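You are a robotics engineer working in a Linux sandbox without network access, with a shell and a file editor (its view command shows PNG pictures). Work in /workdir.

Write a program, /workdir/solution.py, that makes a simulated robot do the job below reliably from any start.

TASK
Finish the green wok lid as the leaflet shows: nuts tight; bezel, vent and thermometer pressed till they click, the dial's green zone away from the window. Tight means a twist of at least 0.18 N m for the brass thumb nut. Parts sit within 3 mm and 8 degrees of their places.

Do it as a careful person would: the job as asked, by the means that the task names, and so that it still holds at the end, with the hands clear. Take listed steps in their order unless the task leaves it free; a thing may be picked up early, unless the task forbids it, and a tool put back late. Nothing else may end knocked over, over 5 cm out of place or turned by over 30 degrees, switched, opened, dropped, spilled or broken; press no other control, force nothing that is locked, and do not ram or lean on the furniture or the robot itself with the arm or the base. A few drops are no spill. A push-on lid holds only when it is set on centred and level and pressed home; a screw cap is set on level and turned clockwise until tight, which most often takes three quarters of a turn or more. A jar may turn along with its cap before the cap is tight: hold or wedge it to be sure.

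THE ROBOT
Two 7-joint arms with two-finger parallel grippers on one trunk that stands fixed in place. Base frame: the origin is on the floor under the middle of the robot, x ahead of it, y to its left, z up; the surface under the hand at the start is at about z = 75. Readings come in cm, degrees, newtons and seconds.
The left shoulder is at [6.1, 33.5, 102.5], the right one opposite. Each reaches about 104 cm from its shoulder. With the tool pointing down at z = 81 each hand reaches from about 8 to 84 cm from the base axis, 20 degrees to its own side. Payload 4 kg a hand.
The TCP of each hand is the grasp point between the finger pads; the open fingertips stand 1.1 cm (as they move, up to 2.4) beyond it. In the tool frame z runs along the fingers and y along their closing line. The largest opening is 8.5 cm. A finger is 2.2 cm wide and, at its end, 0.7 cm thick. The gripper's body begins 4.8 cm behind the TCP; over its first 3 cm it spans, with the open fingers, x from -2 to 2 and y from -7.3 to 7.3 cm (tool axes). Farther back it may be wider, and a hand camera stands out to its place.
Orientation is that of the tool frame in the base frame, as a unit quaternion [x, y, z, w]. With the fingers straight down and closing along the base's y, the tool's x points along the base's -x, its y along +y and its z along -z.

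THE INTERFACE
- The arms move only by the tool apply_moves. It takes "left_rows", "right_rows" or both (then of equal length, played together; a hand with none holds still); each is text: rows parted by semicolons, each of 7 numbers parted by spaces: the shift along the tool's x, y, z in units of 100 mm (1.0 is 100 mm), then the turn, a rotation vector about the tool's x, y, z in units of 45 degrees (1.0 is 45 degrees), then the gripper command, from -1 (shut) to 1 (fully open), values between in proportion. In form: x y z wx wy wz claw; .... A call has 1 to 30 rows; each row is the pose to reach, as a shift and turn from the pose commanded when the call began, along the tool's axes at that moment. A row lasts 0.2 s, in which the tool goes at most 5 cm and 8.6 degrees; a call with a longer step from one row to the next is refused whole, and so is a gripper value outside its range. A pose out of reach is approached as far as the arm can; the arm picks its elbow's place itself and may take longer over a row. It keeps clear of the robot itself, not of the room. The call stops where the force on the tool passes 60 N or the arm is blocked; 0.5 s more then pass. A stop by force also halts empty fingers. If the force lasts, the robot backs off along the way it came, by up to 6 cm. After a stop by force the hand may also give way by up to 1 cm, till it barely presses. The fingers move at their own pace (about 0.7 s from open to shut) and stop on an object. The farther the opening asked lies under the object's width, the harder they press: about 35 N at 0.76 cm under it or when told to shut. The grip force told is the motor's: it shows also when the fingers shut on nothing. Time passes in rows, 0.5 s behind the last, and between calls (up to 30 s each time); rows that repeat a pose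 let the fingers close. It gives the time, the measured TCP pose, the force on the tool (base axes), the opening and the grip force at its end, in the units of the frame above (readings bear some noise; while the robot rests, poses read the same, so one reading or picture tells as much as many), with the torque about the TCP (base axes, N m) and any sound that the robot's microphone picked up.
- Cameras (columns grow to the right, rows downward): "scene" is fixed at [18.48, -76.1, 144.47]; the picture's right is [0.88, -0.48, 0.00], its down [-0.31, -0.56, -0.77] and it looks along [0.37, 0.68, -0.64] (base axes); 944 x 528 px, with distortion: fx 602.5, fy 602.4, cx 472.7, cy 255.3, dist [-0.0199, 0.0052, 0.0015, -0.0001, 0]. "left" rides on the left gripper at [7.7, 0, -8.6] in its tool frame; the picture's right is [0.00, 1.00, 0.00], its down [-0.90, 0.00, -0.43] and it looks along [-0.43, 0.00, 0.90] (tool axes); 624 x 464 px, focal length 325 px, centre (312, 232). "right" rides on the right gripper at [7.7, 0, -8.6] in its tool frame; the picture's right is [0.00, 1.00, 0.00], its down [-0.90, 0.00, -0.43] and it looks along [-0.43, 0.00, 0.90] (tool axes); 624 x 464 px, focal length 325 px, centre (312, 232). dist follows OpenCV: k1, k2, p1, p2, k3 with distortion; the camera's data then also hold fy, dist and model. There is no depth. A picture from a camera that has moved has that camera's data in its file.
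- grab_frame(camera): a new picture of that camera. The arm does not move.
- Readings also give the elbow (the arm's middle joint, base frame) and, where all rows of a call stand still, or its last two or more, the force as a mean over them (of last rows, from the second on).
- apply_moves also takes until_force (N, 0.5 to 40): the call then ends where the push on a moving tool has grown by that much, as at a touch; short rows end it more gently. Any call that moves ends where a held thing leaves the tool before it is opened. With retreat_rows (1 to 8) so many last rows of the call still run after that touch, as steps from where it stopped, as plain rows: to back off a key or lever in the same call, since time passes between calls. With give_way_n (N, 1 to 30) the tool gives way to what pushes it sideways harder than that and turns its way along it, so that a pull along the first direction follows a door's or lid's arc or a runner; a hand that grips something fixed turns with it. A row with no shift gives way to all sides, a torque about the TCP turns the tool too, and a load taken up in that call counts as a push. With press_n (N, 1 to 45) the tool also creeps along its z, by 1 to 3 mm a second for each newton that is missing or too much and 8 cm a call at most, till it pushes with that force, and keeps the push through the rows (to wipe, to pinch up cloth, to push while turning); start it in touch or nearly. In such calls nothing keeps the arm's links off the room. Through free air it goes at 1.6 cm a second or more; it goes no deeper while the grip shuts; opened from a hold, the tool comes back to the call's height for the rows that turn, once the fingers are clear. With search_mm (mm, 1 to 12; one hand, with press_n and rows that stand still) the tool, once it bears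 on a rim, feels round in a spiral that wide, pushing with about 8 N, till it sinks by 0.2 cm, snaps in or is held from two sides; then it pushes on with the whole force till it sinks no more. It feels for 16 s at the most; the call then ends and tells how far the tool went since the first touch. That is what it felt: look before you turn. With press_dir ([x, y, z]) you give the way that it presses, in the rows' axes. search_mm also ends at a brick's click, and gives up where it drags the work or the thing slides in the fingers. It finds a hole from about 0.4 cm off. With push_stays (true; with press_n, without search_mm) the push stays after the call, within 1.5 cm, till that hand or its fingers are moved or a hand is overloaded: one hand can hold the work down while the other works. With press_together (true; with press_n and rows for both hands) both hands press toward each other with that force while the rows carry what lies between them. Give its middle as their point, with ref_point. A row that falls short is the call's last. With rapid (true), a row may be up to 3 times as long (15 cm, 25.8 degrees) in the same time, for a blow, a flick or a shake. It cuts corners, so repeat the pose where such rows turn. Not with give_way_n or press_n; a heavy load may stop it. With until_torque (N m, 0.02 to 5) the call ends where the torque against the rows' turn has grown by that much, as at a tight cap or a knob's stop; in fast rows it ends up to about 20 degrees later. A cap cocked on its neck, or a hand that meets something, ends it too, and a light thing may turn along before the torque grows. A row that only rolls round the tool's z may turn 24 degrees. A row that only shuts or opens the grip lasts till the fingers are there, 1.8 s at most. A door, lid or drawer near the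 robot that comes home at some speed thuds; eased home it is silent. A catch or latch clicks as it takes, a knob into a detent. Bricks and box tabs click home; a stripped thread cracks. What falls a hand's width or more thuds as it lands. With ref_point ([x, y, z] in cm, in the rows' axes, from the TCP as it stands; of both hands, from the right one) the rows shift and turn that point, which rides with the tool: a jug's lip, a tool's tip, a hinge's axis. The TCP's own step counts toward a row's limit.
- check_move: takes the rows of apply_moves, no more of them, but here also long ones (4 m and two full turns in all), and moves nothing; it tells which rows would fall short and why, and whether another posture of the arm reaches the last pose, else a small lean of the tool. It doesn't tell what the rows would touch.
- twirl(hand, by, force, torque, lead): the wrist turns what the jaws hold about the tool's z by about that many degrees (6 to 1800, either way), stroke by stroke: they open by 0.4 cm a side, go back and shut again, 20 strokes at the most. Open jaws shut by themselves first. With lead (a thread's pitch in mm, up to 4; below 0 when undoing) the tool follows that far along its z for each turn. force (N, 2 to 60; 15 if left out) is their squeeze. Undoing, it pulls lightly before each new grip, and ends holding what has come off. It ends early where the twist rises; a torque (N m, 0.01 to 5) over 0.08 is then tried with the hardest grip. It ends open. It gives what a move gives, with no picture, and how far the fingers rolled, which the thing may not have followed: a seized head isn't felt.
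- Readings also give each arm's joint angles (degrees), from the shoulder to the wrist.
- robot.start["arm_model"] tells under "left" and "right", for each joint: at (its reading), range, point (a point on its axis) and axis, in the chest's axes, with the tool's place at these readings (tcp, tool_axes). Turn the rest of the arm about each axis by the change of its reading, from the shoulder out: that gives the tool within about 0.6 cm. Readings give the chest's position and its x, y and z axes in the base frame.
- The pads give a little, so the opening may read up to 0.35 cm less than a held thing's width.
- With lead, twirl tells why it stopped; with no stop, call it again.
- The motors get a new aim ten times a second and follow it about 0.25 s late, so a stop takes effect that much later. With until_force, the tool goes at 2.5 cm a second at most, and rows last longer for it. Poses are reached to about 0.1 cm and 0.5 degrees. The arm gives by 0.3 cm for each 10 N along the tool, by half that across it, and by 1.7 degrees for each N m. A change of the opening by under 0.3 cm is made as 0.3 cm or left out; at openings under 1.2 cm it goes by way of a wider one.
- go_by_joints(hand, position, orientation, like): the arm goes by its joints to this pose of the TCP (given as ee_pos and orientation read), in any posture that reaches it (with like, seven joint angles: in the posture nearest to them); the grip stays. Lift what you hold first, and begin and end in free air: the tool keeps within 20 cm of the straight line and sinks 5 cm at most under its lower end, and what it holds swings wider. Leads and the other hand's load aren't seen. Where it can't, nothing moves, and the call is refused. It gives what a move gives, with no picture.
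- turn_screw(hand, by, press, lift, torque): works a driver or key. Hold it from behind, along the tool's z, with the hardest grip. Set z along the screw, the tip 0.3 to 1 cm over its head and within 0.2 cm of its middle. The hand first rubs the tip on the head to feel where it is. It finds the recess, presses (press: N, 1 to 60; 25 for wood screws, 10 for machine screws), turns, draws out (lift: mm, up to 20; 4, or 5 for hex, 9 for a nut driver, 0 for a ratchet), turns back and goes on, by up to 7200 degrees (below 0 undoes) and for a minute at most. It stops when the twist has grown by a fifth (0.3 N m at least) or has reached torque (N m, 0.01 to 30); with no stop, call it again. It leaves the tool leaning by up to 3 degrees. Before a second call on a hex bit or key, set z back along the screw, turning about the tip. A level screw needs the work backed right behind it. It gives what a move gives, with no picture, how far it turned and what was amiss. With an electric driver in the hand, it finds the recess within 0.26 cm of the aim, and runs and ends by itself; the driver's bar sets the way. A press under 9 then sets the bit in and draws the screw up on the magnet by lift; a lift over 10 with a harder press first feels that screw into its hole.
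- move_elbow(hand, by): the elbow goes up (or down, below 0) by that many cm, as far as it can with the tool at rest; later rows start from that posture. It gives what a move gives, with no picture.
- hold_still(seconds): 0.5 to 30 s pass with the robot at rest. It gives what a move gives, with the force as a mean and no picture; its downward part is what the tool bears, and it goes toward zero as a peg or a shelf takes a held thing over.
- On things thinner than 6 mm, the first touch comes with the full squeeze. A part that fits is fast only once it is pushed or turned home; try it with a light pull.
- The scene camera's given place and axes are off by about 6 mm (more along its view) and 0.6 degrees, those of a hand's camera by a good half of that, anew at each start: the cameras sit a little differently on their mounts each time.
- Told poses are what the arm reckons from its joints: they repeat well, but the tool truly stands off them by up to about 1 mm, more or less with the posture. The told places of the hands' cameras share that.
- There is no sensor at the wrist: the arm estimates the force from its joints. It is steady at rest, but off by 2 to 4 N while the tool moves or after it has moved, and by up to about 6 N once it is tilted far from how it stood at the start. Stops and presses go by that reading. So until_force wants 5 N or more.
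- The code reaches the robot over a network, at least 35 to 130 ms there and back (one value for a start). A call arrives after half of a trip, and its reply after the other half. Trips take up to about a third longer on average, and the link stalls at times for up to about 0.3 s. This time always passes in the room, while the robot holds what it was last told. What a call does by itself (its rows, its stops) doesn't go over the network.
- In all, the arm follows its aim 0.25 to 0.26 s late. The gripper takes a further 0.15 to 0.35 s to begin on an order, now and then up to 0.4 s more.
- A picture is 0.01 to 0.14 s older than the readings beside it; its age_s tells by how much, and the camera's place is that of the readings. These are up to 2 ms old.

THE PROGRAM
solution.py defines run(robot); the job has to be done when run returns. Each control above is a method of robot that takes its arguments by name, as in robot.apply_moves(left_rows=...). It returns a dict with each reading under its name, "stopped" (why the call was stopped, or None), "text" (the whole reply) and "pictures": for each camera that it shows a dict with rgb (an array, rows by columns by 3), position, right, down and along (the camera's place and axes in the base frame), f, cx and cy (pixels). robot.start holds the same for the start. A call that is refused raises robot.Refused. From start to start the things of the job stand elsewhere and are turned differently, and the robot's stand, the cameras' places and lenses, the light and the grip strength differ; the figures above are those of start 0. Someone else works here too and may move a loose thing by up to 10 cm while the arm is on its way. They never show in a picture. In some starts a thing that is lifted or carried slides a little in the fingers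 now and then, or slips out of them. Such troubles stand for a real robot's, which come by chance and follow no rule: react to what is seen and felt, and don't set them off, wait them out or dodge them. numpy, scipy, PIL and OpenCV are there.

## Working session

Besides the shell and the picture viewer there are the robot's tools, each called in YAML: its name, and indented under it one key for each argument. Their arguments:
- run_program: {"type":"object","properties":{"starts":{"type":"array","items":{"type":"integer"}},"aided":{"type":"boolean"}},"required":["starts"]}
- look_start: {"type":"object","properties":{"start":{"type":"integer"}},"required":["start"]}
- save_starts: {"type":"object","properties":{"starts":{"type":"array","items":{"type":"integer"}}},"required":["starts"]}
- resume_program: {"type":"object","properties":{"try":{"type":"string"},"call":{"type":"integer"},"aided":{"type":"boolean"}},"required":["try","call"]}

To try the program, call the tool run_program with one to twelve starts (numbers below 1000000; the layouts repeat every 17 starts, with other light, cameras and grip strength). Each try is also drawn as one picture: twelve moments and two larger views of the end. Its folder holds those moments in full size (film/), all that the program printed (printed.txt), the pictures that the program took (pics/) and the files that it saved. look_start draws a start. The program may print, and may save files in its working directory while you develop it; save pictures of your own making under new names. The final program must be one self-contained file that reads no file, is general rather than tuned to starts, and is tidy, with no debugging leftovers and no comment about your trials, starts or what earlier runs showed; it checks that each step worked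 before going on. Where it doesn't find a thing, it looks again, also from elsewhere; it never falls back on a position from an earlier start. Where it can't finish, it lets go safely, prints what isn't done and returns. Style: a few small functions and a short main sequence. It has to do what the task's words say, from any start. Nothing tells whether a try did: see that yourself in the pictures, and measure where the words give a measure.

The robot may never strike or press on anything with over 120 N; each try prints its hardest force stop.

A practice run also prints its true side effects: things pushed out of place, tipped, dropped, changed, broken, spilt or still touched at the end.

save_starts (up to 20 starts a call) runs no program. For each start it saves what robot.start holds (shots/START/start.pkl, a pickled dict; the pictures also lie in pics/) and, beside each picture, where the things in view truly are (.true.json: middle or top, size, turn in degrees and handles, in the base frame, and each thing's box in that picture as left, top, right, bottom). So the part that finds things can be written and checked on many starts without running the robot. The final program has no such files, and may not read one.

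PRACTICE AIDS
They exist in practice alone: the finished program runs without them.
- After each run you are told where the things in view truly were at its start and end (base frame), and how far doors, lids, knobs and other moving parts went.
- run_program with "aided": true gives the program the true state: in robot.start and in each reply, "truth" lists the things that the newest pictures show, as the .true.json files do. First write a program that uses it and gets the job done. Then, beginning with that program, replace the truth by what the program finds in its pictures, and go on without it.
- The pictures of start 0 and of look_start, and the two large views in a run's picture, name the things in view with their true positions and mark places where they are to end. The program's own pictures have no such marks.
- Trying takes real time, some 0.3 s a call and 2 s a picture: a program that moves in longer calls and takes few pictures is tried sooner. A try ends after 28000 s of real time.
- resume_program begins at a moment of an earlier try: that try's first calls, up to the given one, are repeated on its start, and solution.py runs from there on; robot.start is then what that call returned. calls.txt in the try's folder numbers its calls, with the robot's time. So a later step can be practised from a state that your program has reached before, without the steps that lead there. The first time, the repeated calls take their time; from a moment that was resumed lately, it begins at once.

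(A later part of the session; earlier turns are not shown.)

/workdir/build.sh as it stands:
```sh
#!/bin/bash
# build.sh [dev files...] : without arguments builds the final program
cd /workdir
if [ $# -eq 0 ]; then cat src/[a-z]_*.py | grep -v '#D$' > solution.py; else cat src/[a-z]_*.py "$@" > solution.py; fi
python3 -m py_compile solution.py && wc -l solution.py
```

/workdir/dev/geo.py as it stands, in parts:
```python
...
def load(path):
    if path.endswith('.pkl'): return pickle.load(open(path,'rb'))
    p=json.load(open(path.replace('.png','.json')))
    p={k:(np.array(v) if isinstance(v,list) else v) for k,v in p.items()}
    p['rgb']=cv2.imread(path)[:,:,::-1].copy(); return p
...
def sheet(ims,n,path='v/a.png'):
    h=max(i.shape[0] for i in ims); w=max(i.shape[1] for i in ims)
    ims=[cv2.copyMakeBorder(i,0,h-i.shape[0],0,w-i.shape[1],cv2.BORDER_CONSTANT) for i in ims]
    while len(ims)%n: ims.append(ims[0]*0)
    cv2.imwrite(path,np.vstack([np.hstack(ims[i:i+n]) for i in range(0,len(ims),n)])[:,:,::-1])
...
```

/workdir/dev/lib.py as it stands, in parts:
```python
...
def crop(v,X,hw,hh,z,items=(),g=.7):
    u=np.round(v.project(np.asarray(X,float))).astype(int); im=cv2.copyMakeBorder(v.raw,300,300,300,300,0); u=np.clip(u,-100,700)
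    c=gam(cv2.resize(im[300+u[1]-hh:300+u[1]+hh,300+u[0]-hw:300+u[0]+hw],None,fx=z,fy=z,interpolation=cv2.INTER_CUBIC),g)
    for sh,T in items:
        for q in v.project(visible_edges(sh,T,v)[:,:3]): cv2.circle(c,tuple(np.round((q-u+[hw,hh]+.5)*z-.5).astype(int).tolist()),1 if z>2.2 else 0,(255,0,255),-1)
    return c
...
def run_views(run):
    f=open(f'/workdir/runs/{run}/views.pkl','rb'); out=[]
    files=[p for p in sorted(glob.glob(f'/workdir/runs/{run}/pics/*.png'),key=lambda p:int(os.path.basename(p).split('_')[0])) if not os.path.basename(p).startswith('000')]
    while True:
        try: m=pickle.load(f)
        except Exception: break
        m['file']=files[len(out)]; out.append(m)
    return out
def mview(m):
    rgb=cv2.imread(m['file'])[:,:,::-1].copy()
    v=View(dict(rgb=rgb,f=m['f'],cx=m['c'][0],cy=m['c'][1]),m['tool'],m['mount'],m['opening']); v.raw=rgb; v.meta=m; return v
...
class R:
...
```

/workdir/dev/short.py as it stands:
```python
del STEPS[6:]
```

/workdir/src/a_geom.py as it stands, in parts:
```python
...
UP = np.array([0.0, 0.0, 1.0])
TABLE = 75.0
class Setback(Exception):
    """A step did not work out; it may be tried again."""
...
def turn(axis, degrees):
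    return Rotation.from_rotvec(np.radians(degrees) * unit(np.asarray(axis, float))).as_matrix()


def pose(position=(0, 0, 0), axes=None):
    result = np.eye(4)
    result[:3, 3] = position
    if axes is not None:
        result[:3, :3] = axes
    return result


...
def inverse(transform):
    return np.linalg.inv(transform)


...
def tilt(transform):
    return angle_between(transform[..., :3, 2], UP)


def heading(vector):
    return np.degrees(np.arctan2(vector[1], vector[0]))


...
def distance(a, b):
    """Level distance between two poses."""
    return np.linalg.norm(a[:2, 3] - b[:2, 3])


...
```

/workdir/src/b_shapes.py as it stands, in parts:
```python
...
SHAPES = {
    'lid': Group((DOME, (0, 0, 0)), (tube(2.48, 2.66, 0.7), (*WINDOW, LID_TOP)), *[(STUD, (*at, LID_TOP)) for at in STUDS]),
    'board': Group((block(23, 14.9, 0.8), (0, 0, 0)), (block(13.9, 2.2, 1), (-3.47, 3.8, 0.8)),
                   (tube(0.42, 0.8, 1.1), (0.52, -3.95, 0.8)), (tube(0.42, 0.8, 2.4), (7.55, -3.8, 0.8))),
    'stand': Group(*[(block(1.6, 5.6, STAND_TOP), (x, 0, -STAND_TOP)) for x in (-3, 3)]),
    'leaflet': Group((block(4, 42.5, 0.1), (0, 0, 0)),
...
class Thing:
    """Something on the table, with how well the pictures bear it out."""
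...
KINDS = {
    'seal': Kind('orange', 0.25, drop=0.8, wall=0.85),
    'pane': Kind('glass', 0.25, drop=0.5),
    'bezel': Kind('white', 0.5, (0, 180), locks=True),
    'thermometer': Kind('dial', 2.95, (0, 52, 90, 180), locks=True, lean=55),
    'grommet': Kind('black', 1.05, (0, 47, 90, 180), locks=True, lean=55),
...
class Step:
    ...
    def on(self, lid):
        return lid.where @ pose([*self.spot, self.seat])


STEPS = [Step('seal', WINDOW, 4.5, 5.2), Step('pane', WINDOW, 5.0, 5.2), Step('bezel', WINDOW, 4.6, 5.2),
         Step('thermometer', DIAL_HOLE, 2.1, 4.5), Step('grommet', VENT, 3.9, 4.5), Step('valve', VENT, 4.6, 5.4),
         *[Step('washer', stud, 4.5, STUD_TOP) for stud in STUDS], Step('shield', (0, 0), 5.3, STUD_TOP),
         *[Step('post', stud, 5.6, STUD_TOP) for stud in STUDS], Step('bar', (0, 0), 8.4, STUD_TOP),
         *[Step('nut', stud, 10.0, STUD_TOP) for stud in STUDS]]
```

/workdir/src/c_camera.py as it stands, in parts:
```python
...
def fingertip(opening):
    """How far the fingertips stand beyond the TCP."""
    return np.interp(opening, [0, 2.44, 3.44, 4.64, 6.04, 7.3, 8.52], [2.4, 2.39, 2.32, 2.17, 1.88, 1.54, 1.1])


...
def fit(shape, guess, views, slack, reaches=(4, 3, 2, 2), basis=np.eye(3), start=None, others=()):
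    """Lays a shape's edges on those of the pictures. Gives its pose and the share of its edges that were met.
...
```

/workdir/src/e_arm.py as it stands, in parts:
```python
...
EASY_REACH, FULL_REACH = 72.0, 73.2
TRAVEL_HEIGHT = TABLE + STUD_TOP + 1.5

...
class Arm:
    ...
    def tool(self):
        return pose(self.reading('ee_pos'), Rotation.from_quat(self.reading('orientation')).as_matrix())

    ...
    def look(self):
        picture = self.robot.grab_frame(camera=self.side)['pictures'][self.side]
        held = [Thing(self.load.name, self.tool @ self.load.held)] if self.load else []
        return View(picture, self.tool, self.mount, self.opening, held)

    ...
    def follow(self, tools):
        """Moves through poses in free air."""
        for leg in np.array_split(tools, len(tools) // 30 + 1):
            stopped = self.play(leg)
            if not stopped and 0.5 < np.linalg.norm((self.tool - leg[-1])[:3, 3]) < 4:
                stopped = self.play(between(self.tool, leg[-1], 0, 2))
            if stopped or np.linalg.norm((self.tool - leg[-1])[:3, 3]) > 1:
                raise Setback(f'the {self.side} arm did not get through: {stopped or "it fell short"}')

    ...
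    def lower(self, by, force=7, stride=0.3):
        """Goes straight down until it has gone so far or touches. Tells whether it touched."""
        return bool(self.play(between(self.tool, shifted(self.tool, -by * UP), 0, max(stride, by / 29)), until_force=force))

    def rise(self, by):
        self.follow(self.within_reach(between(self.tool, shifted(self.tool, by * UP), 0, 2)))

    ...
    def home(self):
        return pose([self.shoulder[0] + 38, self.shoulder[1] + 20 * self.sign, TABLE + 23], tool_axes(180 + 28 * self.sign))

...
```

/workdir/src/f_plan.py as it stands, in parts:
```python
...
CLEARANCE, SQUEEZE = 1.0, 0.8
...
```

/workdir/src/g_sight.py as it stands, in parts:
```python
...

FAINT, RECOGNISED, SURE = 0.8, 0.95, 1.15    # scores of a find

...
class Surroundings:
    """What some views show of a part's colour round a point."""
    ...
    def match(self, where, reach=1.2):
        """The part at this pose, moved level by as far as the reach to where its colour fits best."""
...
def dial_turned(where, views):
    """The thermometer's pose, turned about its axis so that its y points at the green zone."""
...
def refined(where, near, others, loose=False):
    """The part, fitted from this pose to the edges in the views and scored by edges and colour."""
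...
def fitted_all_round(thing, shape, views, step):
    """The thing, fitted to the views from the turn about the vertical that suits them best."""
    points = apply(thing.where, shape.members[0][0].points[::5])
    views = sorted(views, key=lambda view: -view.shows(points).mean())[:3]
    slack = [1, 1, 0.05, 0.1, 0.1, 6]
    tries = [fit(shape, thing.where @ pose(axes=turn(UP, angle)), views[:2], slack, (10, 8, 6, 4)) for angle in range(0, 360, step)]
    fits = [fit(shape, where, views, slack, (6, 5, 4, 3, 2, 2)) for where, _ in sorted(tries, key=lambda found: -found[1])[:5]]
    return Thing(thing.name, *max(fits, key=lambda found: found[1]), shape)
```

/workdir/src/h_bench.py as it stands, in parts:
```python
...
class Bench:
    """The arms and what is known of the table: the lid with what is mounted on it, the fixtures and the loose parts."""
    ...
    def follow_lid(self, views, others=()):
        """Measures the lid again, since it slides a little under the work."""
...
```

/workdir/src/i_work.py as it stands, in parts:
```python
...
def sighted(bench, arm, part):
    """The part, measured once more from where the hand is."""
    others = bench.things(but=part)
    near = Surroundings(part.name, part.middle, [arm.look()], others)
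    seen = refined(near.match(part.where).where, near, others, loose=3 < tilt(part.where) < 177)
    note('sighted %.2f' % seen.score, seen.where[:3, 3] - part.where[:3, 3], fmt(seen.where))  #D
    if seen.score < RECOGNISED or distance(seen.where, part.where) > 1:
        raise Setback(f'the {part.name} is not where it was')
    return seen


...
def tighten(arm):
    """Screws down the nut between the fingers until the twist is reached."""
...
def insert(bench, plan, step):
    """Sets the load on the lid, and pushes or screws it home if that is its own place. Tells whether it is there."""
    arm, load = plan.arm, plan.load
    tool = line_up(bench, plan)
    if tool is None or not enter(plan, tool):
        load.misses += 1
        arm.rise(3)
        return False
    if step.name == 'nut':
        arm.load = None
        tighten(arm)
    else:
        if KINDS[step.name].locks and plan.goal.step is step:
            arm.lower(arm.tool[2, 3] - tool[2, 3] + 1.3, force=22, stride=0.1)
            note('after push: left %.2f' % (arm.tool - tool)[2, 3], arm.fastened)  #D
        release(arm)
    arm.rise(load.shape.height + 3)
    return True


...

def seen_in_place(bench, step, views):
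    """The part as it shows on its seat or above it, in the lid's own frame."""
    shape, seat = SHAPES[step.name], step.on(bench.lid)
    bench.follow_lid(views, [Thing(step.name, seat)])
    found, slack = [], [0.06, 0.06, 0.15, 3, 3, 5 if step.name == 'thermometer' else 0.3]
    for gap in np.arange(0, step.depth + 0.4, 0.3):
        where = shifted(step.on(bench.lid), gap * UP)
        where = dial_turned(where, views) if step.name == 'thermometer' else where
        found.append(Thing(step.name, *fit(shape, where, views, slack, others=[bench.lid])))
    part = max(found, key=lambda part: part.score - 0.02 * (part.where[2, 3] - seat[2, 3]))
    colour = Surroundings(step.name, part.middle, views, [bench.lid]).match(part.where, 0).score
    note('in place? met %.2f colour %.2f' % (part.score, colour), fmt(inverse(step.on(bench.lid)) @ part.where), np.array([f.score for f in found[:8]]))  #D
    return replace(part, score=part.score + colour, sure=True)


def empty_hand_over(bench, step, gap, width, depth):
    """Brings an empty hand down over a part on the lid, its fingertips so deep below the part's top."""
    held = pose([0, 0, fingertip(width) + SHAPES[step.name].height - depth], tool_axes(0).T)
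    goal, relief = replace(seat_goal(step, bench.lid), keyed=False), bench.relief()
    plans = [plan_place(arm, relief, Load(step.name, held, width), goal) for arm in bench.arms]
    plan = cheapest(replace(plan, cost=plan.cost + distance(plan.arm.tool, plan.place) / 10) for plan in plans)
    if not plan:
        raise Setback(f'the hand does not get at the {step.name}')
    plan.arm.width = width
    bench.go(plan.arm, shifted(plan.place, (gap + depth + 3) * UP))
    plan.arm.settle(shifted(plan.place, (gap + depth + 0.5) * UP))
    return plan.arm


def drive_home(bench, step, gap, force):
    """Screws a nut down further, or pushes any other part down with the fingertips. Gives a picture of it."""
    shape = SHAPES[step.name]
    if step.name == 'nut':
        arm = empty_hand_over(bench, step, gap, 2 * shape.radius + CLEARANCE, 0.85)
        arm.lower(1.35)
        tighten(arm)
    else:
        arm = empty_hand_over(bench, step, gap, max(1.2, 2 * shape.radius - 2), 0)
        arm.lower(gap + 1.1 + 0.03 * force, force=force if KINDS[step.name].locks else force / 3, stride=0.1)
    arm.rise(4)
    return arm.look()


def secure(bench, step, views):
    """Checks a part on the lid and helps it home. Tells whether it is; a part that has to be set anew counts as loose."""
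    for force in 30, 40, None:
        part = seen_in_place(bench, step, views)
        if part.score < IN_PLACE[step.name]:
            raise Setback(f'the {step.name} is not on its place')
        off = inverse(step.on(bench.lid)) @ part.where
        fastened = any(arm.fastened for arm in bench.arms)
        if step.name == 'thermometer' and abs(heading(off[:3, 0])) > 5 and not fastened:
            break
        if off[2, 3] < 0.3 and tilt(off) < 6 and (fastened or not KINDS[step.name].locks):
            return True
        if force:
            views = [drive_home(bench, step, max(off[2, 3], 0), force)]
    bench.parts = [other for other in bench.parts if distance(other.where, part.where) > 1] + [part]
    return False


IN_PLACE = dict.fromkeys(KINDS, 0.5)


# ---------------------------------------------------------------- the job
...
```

View /workdir/v/a.png

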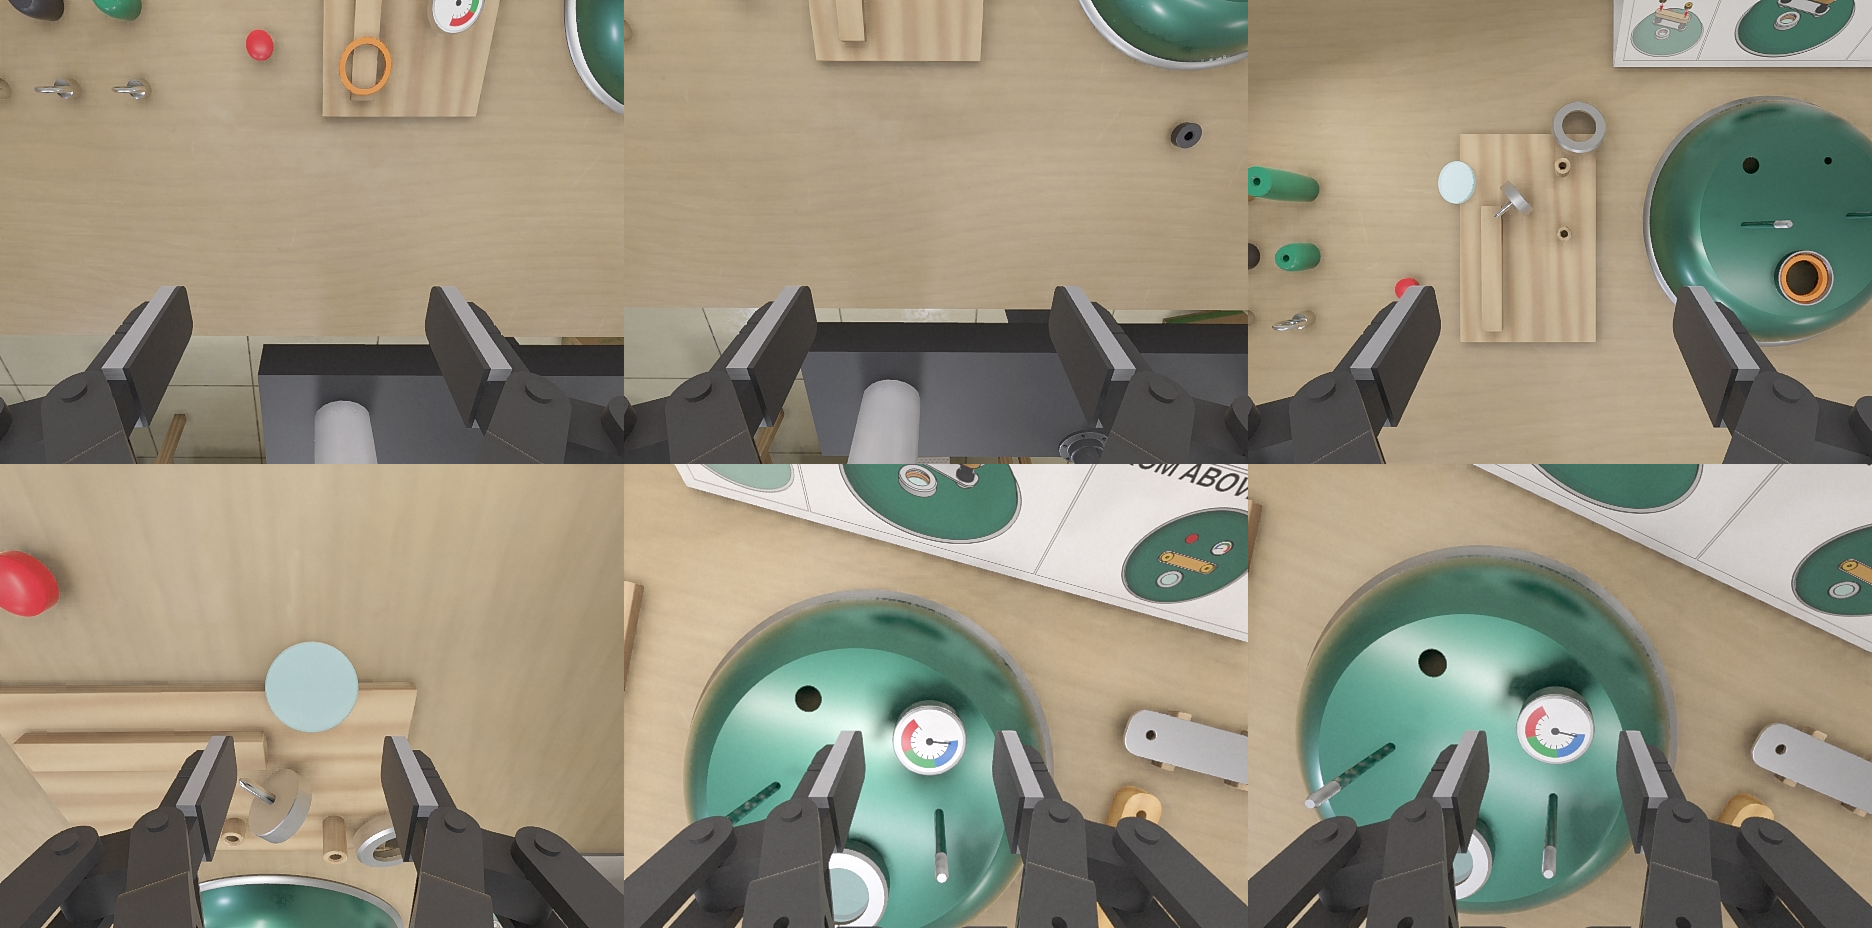

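```bash
cd /workdir; cat > /tmp/sub.py <<'EOF'
def sub(f,a,b):
    f='/workdir/src/'+[x for x in __import__('os').listdir('/workdir/src') if x.startswith(f+'_')][0]
    s=open(f).read(); assert s.count(a)==1,(f,a,s.count(a)); open(f,'w').write(s.replace(a,b))
def cut(f,a,z,b):
    f='/workdir/src/'+[x for x in __import__('os').listdir('/workdir/src') if x.startswith(f+'_')][0]
    s=open(f).read(); assert s.count(a)==1,(f,a,s.count(a)); i=s.index(a); j=s.index(z,i+1) if z else len(s); open(f,'w').write(s[:i]+b+s[j:])
EOF
python3 - <<'EOF'
exec(open('/tmp/sub.py').read())
sub('g',"slack = [1, 1, 0.05, 0.1, 0.1, 6]","slack = [1, 1, 0.005, 0.02, 0.02, 6]")
sub('e','''            if not stopped and 0.5 < np.linalg.norm((self.tool - leg[-1])[:3, 3]) < 4:
''','''            if (not stopped or 'left the tool' in stopped) and 0.5 < np.linalg.norm((self.tool - leg[-1])[:3, 3]) < 5:
''')
sub('e','''    def rise(self, by):''','''    def push(self, by, force):
        """Pushes something down that may give by so much."""
        self.lower(by + 0.4 + force / STIFFNESS, force, 0.1)

    def rise(self, by):''')
sub('e',"TRAVEL_HEIGHT = TABLE","STIFFNESS = 12.0    # newtons for each cm that the hand is held back\nTRAVEL_HEIGHT = TABLE")
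sub('i',"arm.lower(arm.tool[2, 3] - tool[2, 3] + 1.3, force=22, stride=0.1)","arm.push(arm.tool[2, 3] - tool[2, 3], 26)")
cut('i','def seen_in_place','def empty_hand_over','''def seen_in_place(bench, step, views):
    """The part as it shows on its seat, or above it and perhaps cocked."""
    bench.follow_lid(views, [Thing(step.name, step.on(bench.lid))])
    shape, seat, dial = SHAPES[step.name], step.on(bench.lid), step.name == 'thermometer'
    found = []
    for tips in [np.eye(3)], [turn(turn(UP, angle)[0], 11) for angle in range(0, 360, 45)]:
        for gap, tip in itertools.product(np.arange(0, step.depth + 0.4, 0.3), tips):
            pivot = min(step.depth, gap + shape.height / 2)
            where = seat @ pose(pivot * UP, tip) @ pose((gap - pivot) * UP)
            where, met = fit(shape, dial_turned(where, views) if dial else where, views,
                             [0.06, 0.06, 0.15, 3, 3, 5 if dial else 0.3], others=[bench.lid])
            found.append(Thing(step.name, where, met - 0.02 * gap))
        part = max(found, key=lambda part: part.score)
        if part.score > 0.55:
            break
    colour = Surroundings(step.name, part.middle, views, [bench.lid]).match(part.where, 0).score
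    note('in place? met %.2f colour %.2f' % (part.score, colour), fmt(inverse(seat) @ part.where), len(found), np.array([f.score for f in found[:8]]))  #D
    return replace(part, score=part.score + colour, sure=True)


''')
cut('i','def drive_home','IN_PLACE = ','''def drive_home(bench, step, gap, force):
    """Screws a nut down further, or pushes any other part with the fingertips. Gives a picture, and the gap it felt."""
    shape, felt = SHAPES[step.name], np.inf
    if step.name == 'nut':
        arm = empty_hand_over(bench, step, gap, 2 * shape.radius + CLEARANCE, 0.85)
        arm.lower(1.35)
        tighten(arm)
    else:
        arm = empty_hand_over(bench, step, gap, max(1.2, 2 * shape.radius - 2), 0)
        arm.push(gap + 0.5, force if KINDS[step.name].locks else force / 3)
        felt = arm.tool[2, 3] - fingertip(arm.opening) - shape.height - step.on(bench.lid)[2, 3]
        note('felt %.2f' % felt)  #D
    arm.rise(4)
    return arm.look(), felt


def secure(bench, step, views):
    """Checks a part on the lid and helps it home. Tells whether it is; a part that has to be set anew counts as loose."""
    felt = np.inf
    for force in 32, 42, None:
        part = seen_in_place(bench, step, views)
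        if part.score < IN_PLACE[step.name]:
            raise Setback(f'the {step.name} is not on its place')
        off = inverse(step.on(bench.lid)) @ part.where
        fastened = any(arm.fastened for arm in bench.arms)
        if (fastened or not KINDS[step.name].locks) and (abs(felt) < 0.25 or (off[2, 3] < 0.3 and tilt(off) < 6)):
            return True
        if not force or (step.name == 'thermometer' and not fastened and (abs(heading(off[:3, 0])) > 5 or tilt(off) > 6)):
            break
        *views, felt = drive_home(bench, step, max(off[2, 3], 0), force)
    bench.parts = [other for other in bench.parts if distance(other.where, part.where) > 1] + [part]
    return False


''')
EOF
cat >> dev/lib.py <<'EOF'
def note(*a): print(*a)
def fmt(T): return '%s ax%s h%.1f' % (T[:3, 3].round(2), (T[:2, 2] * 57.3).round(1), heading(T[:3, 0]))
def bench_of(run, lid, done):
    b=Bench(R(load(f'/workdir/runs/{run}/start.pkl'))); b.done=STEPS[:done]; b.lid=Thing('lid',pose([*lid[:2],75],turn(UP,lid[2])),1,b.assembly); return b
EOF
cat > /tmp/t2.py <<'EOF'
exec(open('dev/lib.py').read())
run='010_start2'; M=run_views(run); b=bench_of(run,(67.15,2.6,-85.2),3); ims=[]
for idx in [56],[57],[75,76],[77]:
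    V=[mview(M[i]) for i in idx]; t0=time.time(); p=seen_in_place(b,STEPS[3],V); print(time.time()-t0)
    ims+=[crop(v,p.middle,70,70,3,[(p.shape,p.where)]) for v in V]
sheet(ims,5)
EOF
python3 /tmp/t2.py
```

```text
lid met 0.74 [67.11  2.7  75.08] ax[ 0.4 -0.2] h-85.4
in place? met 0.77 colour 0.57 [0.01 0.08 1.69] ax[ 1.7 -9.6] h163.4 90 [0.137 0.126 0.128 0.124 0.118 0.145 0.124 0.151]
0.8201346397399902
lid met 0.73 [67.14  2.68 75.02] ax[ 0.2 -0.2] h-85.3
in place? met 0.76 colour 0.29 [0.01 0.1  1.73] ax[  1.8 -10. ] h163.4 90 [0.149 0.16  0.122 0.143 0.106 0.152 0.199 0.213]
0.8431861400604248
lid met 0.58 [67.15  2.54 75.  ] ax[0.1 0. ] h-85.2
in place? met 0.76 colour 0.58 [-0.    0.03  1.74] ax[ 2.1 -8.4] h163.1 90 [0.168 0.144 0.172 0.177 0.262 0.247 0.21  0.146]
1.5742857456207275
lid met 0.72 [67.14  2.68 75.  ] ax[ 0.1 -0.2] h-85.4
in place? met 0.76 colour 0.21 [0.01 0.08 1.76] ax[ 1.7 -9.6] h163.6 90 [0.136 0.124 0.138 0.13  0.14  0.21  0.201 0.237]
0.8181147575378418
```

View /workdir/v/a.png

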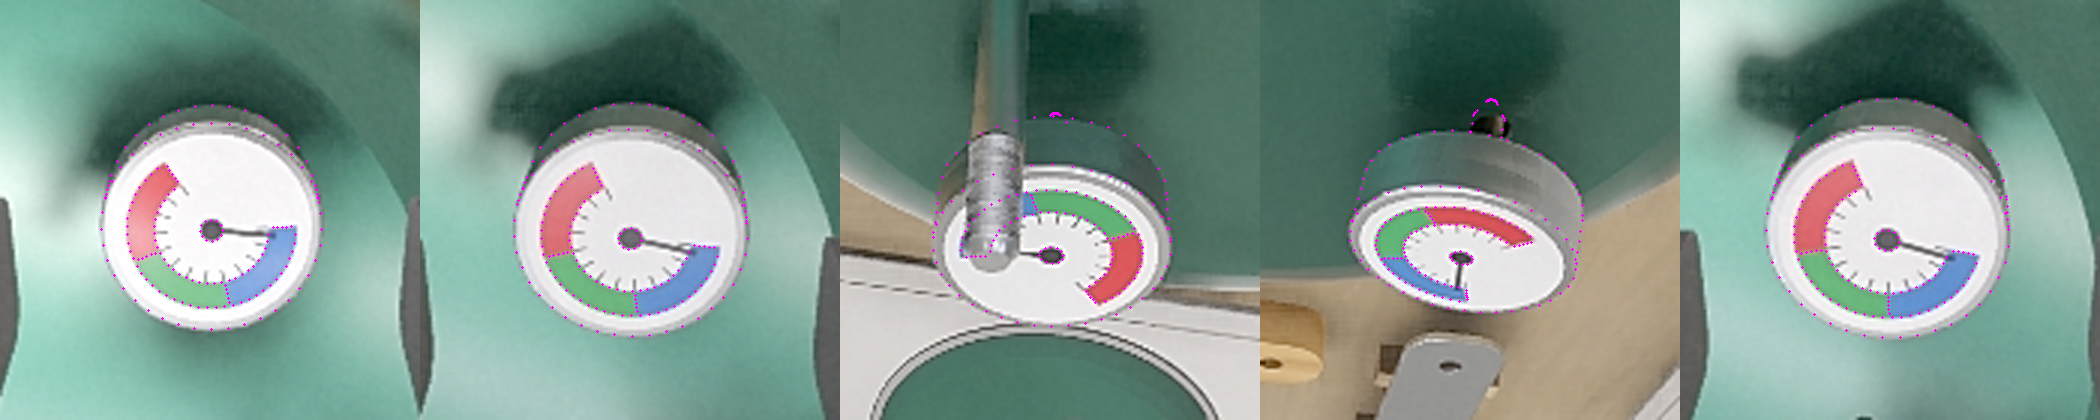

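```bash
cd /workdir; python3 - <<'EOF'
exec(open('/tmp/sub.py').read())
sub('i',"    seen = refined(near.match(part.where).where, near, others, loose=3 < tilt(part.where) < 177)\n","""    fits = [refined(where, near, others, loose=3 < tilt(where) < 177) for where in (part.where, near.match(part.where).where)]
    seen = max(fits, key=lambda found: found.score)
""")
sub('g',"0.8, 0.95, 1.15","0.8, 0.9, 1.15")
EOF
echo "MOST_MOVES = 7" > dev/short.py; ./build.sh dev/short.py dev/head.py
```

```text
1534 solution.py
```

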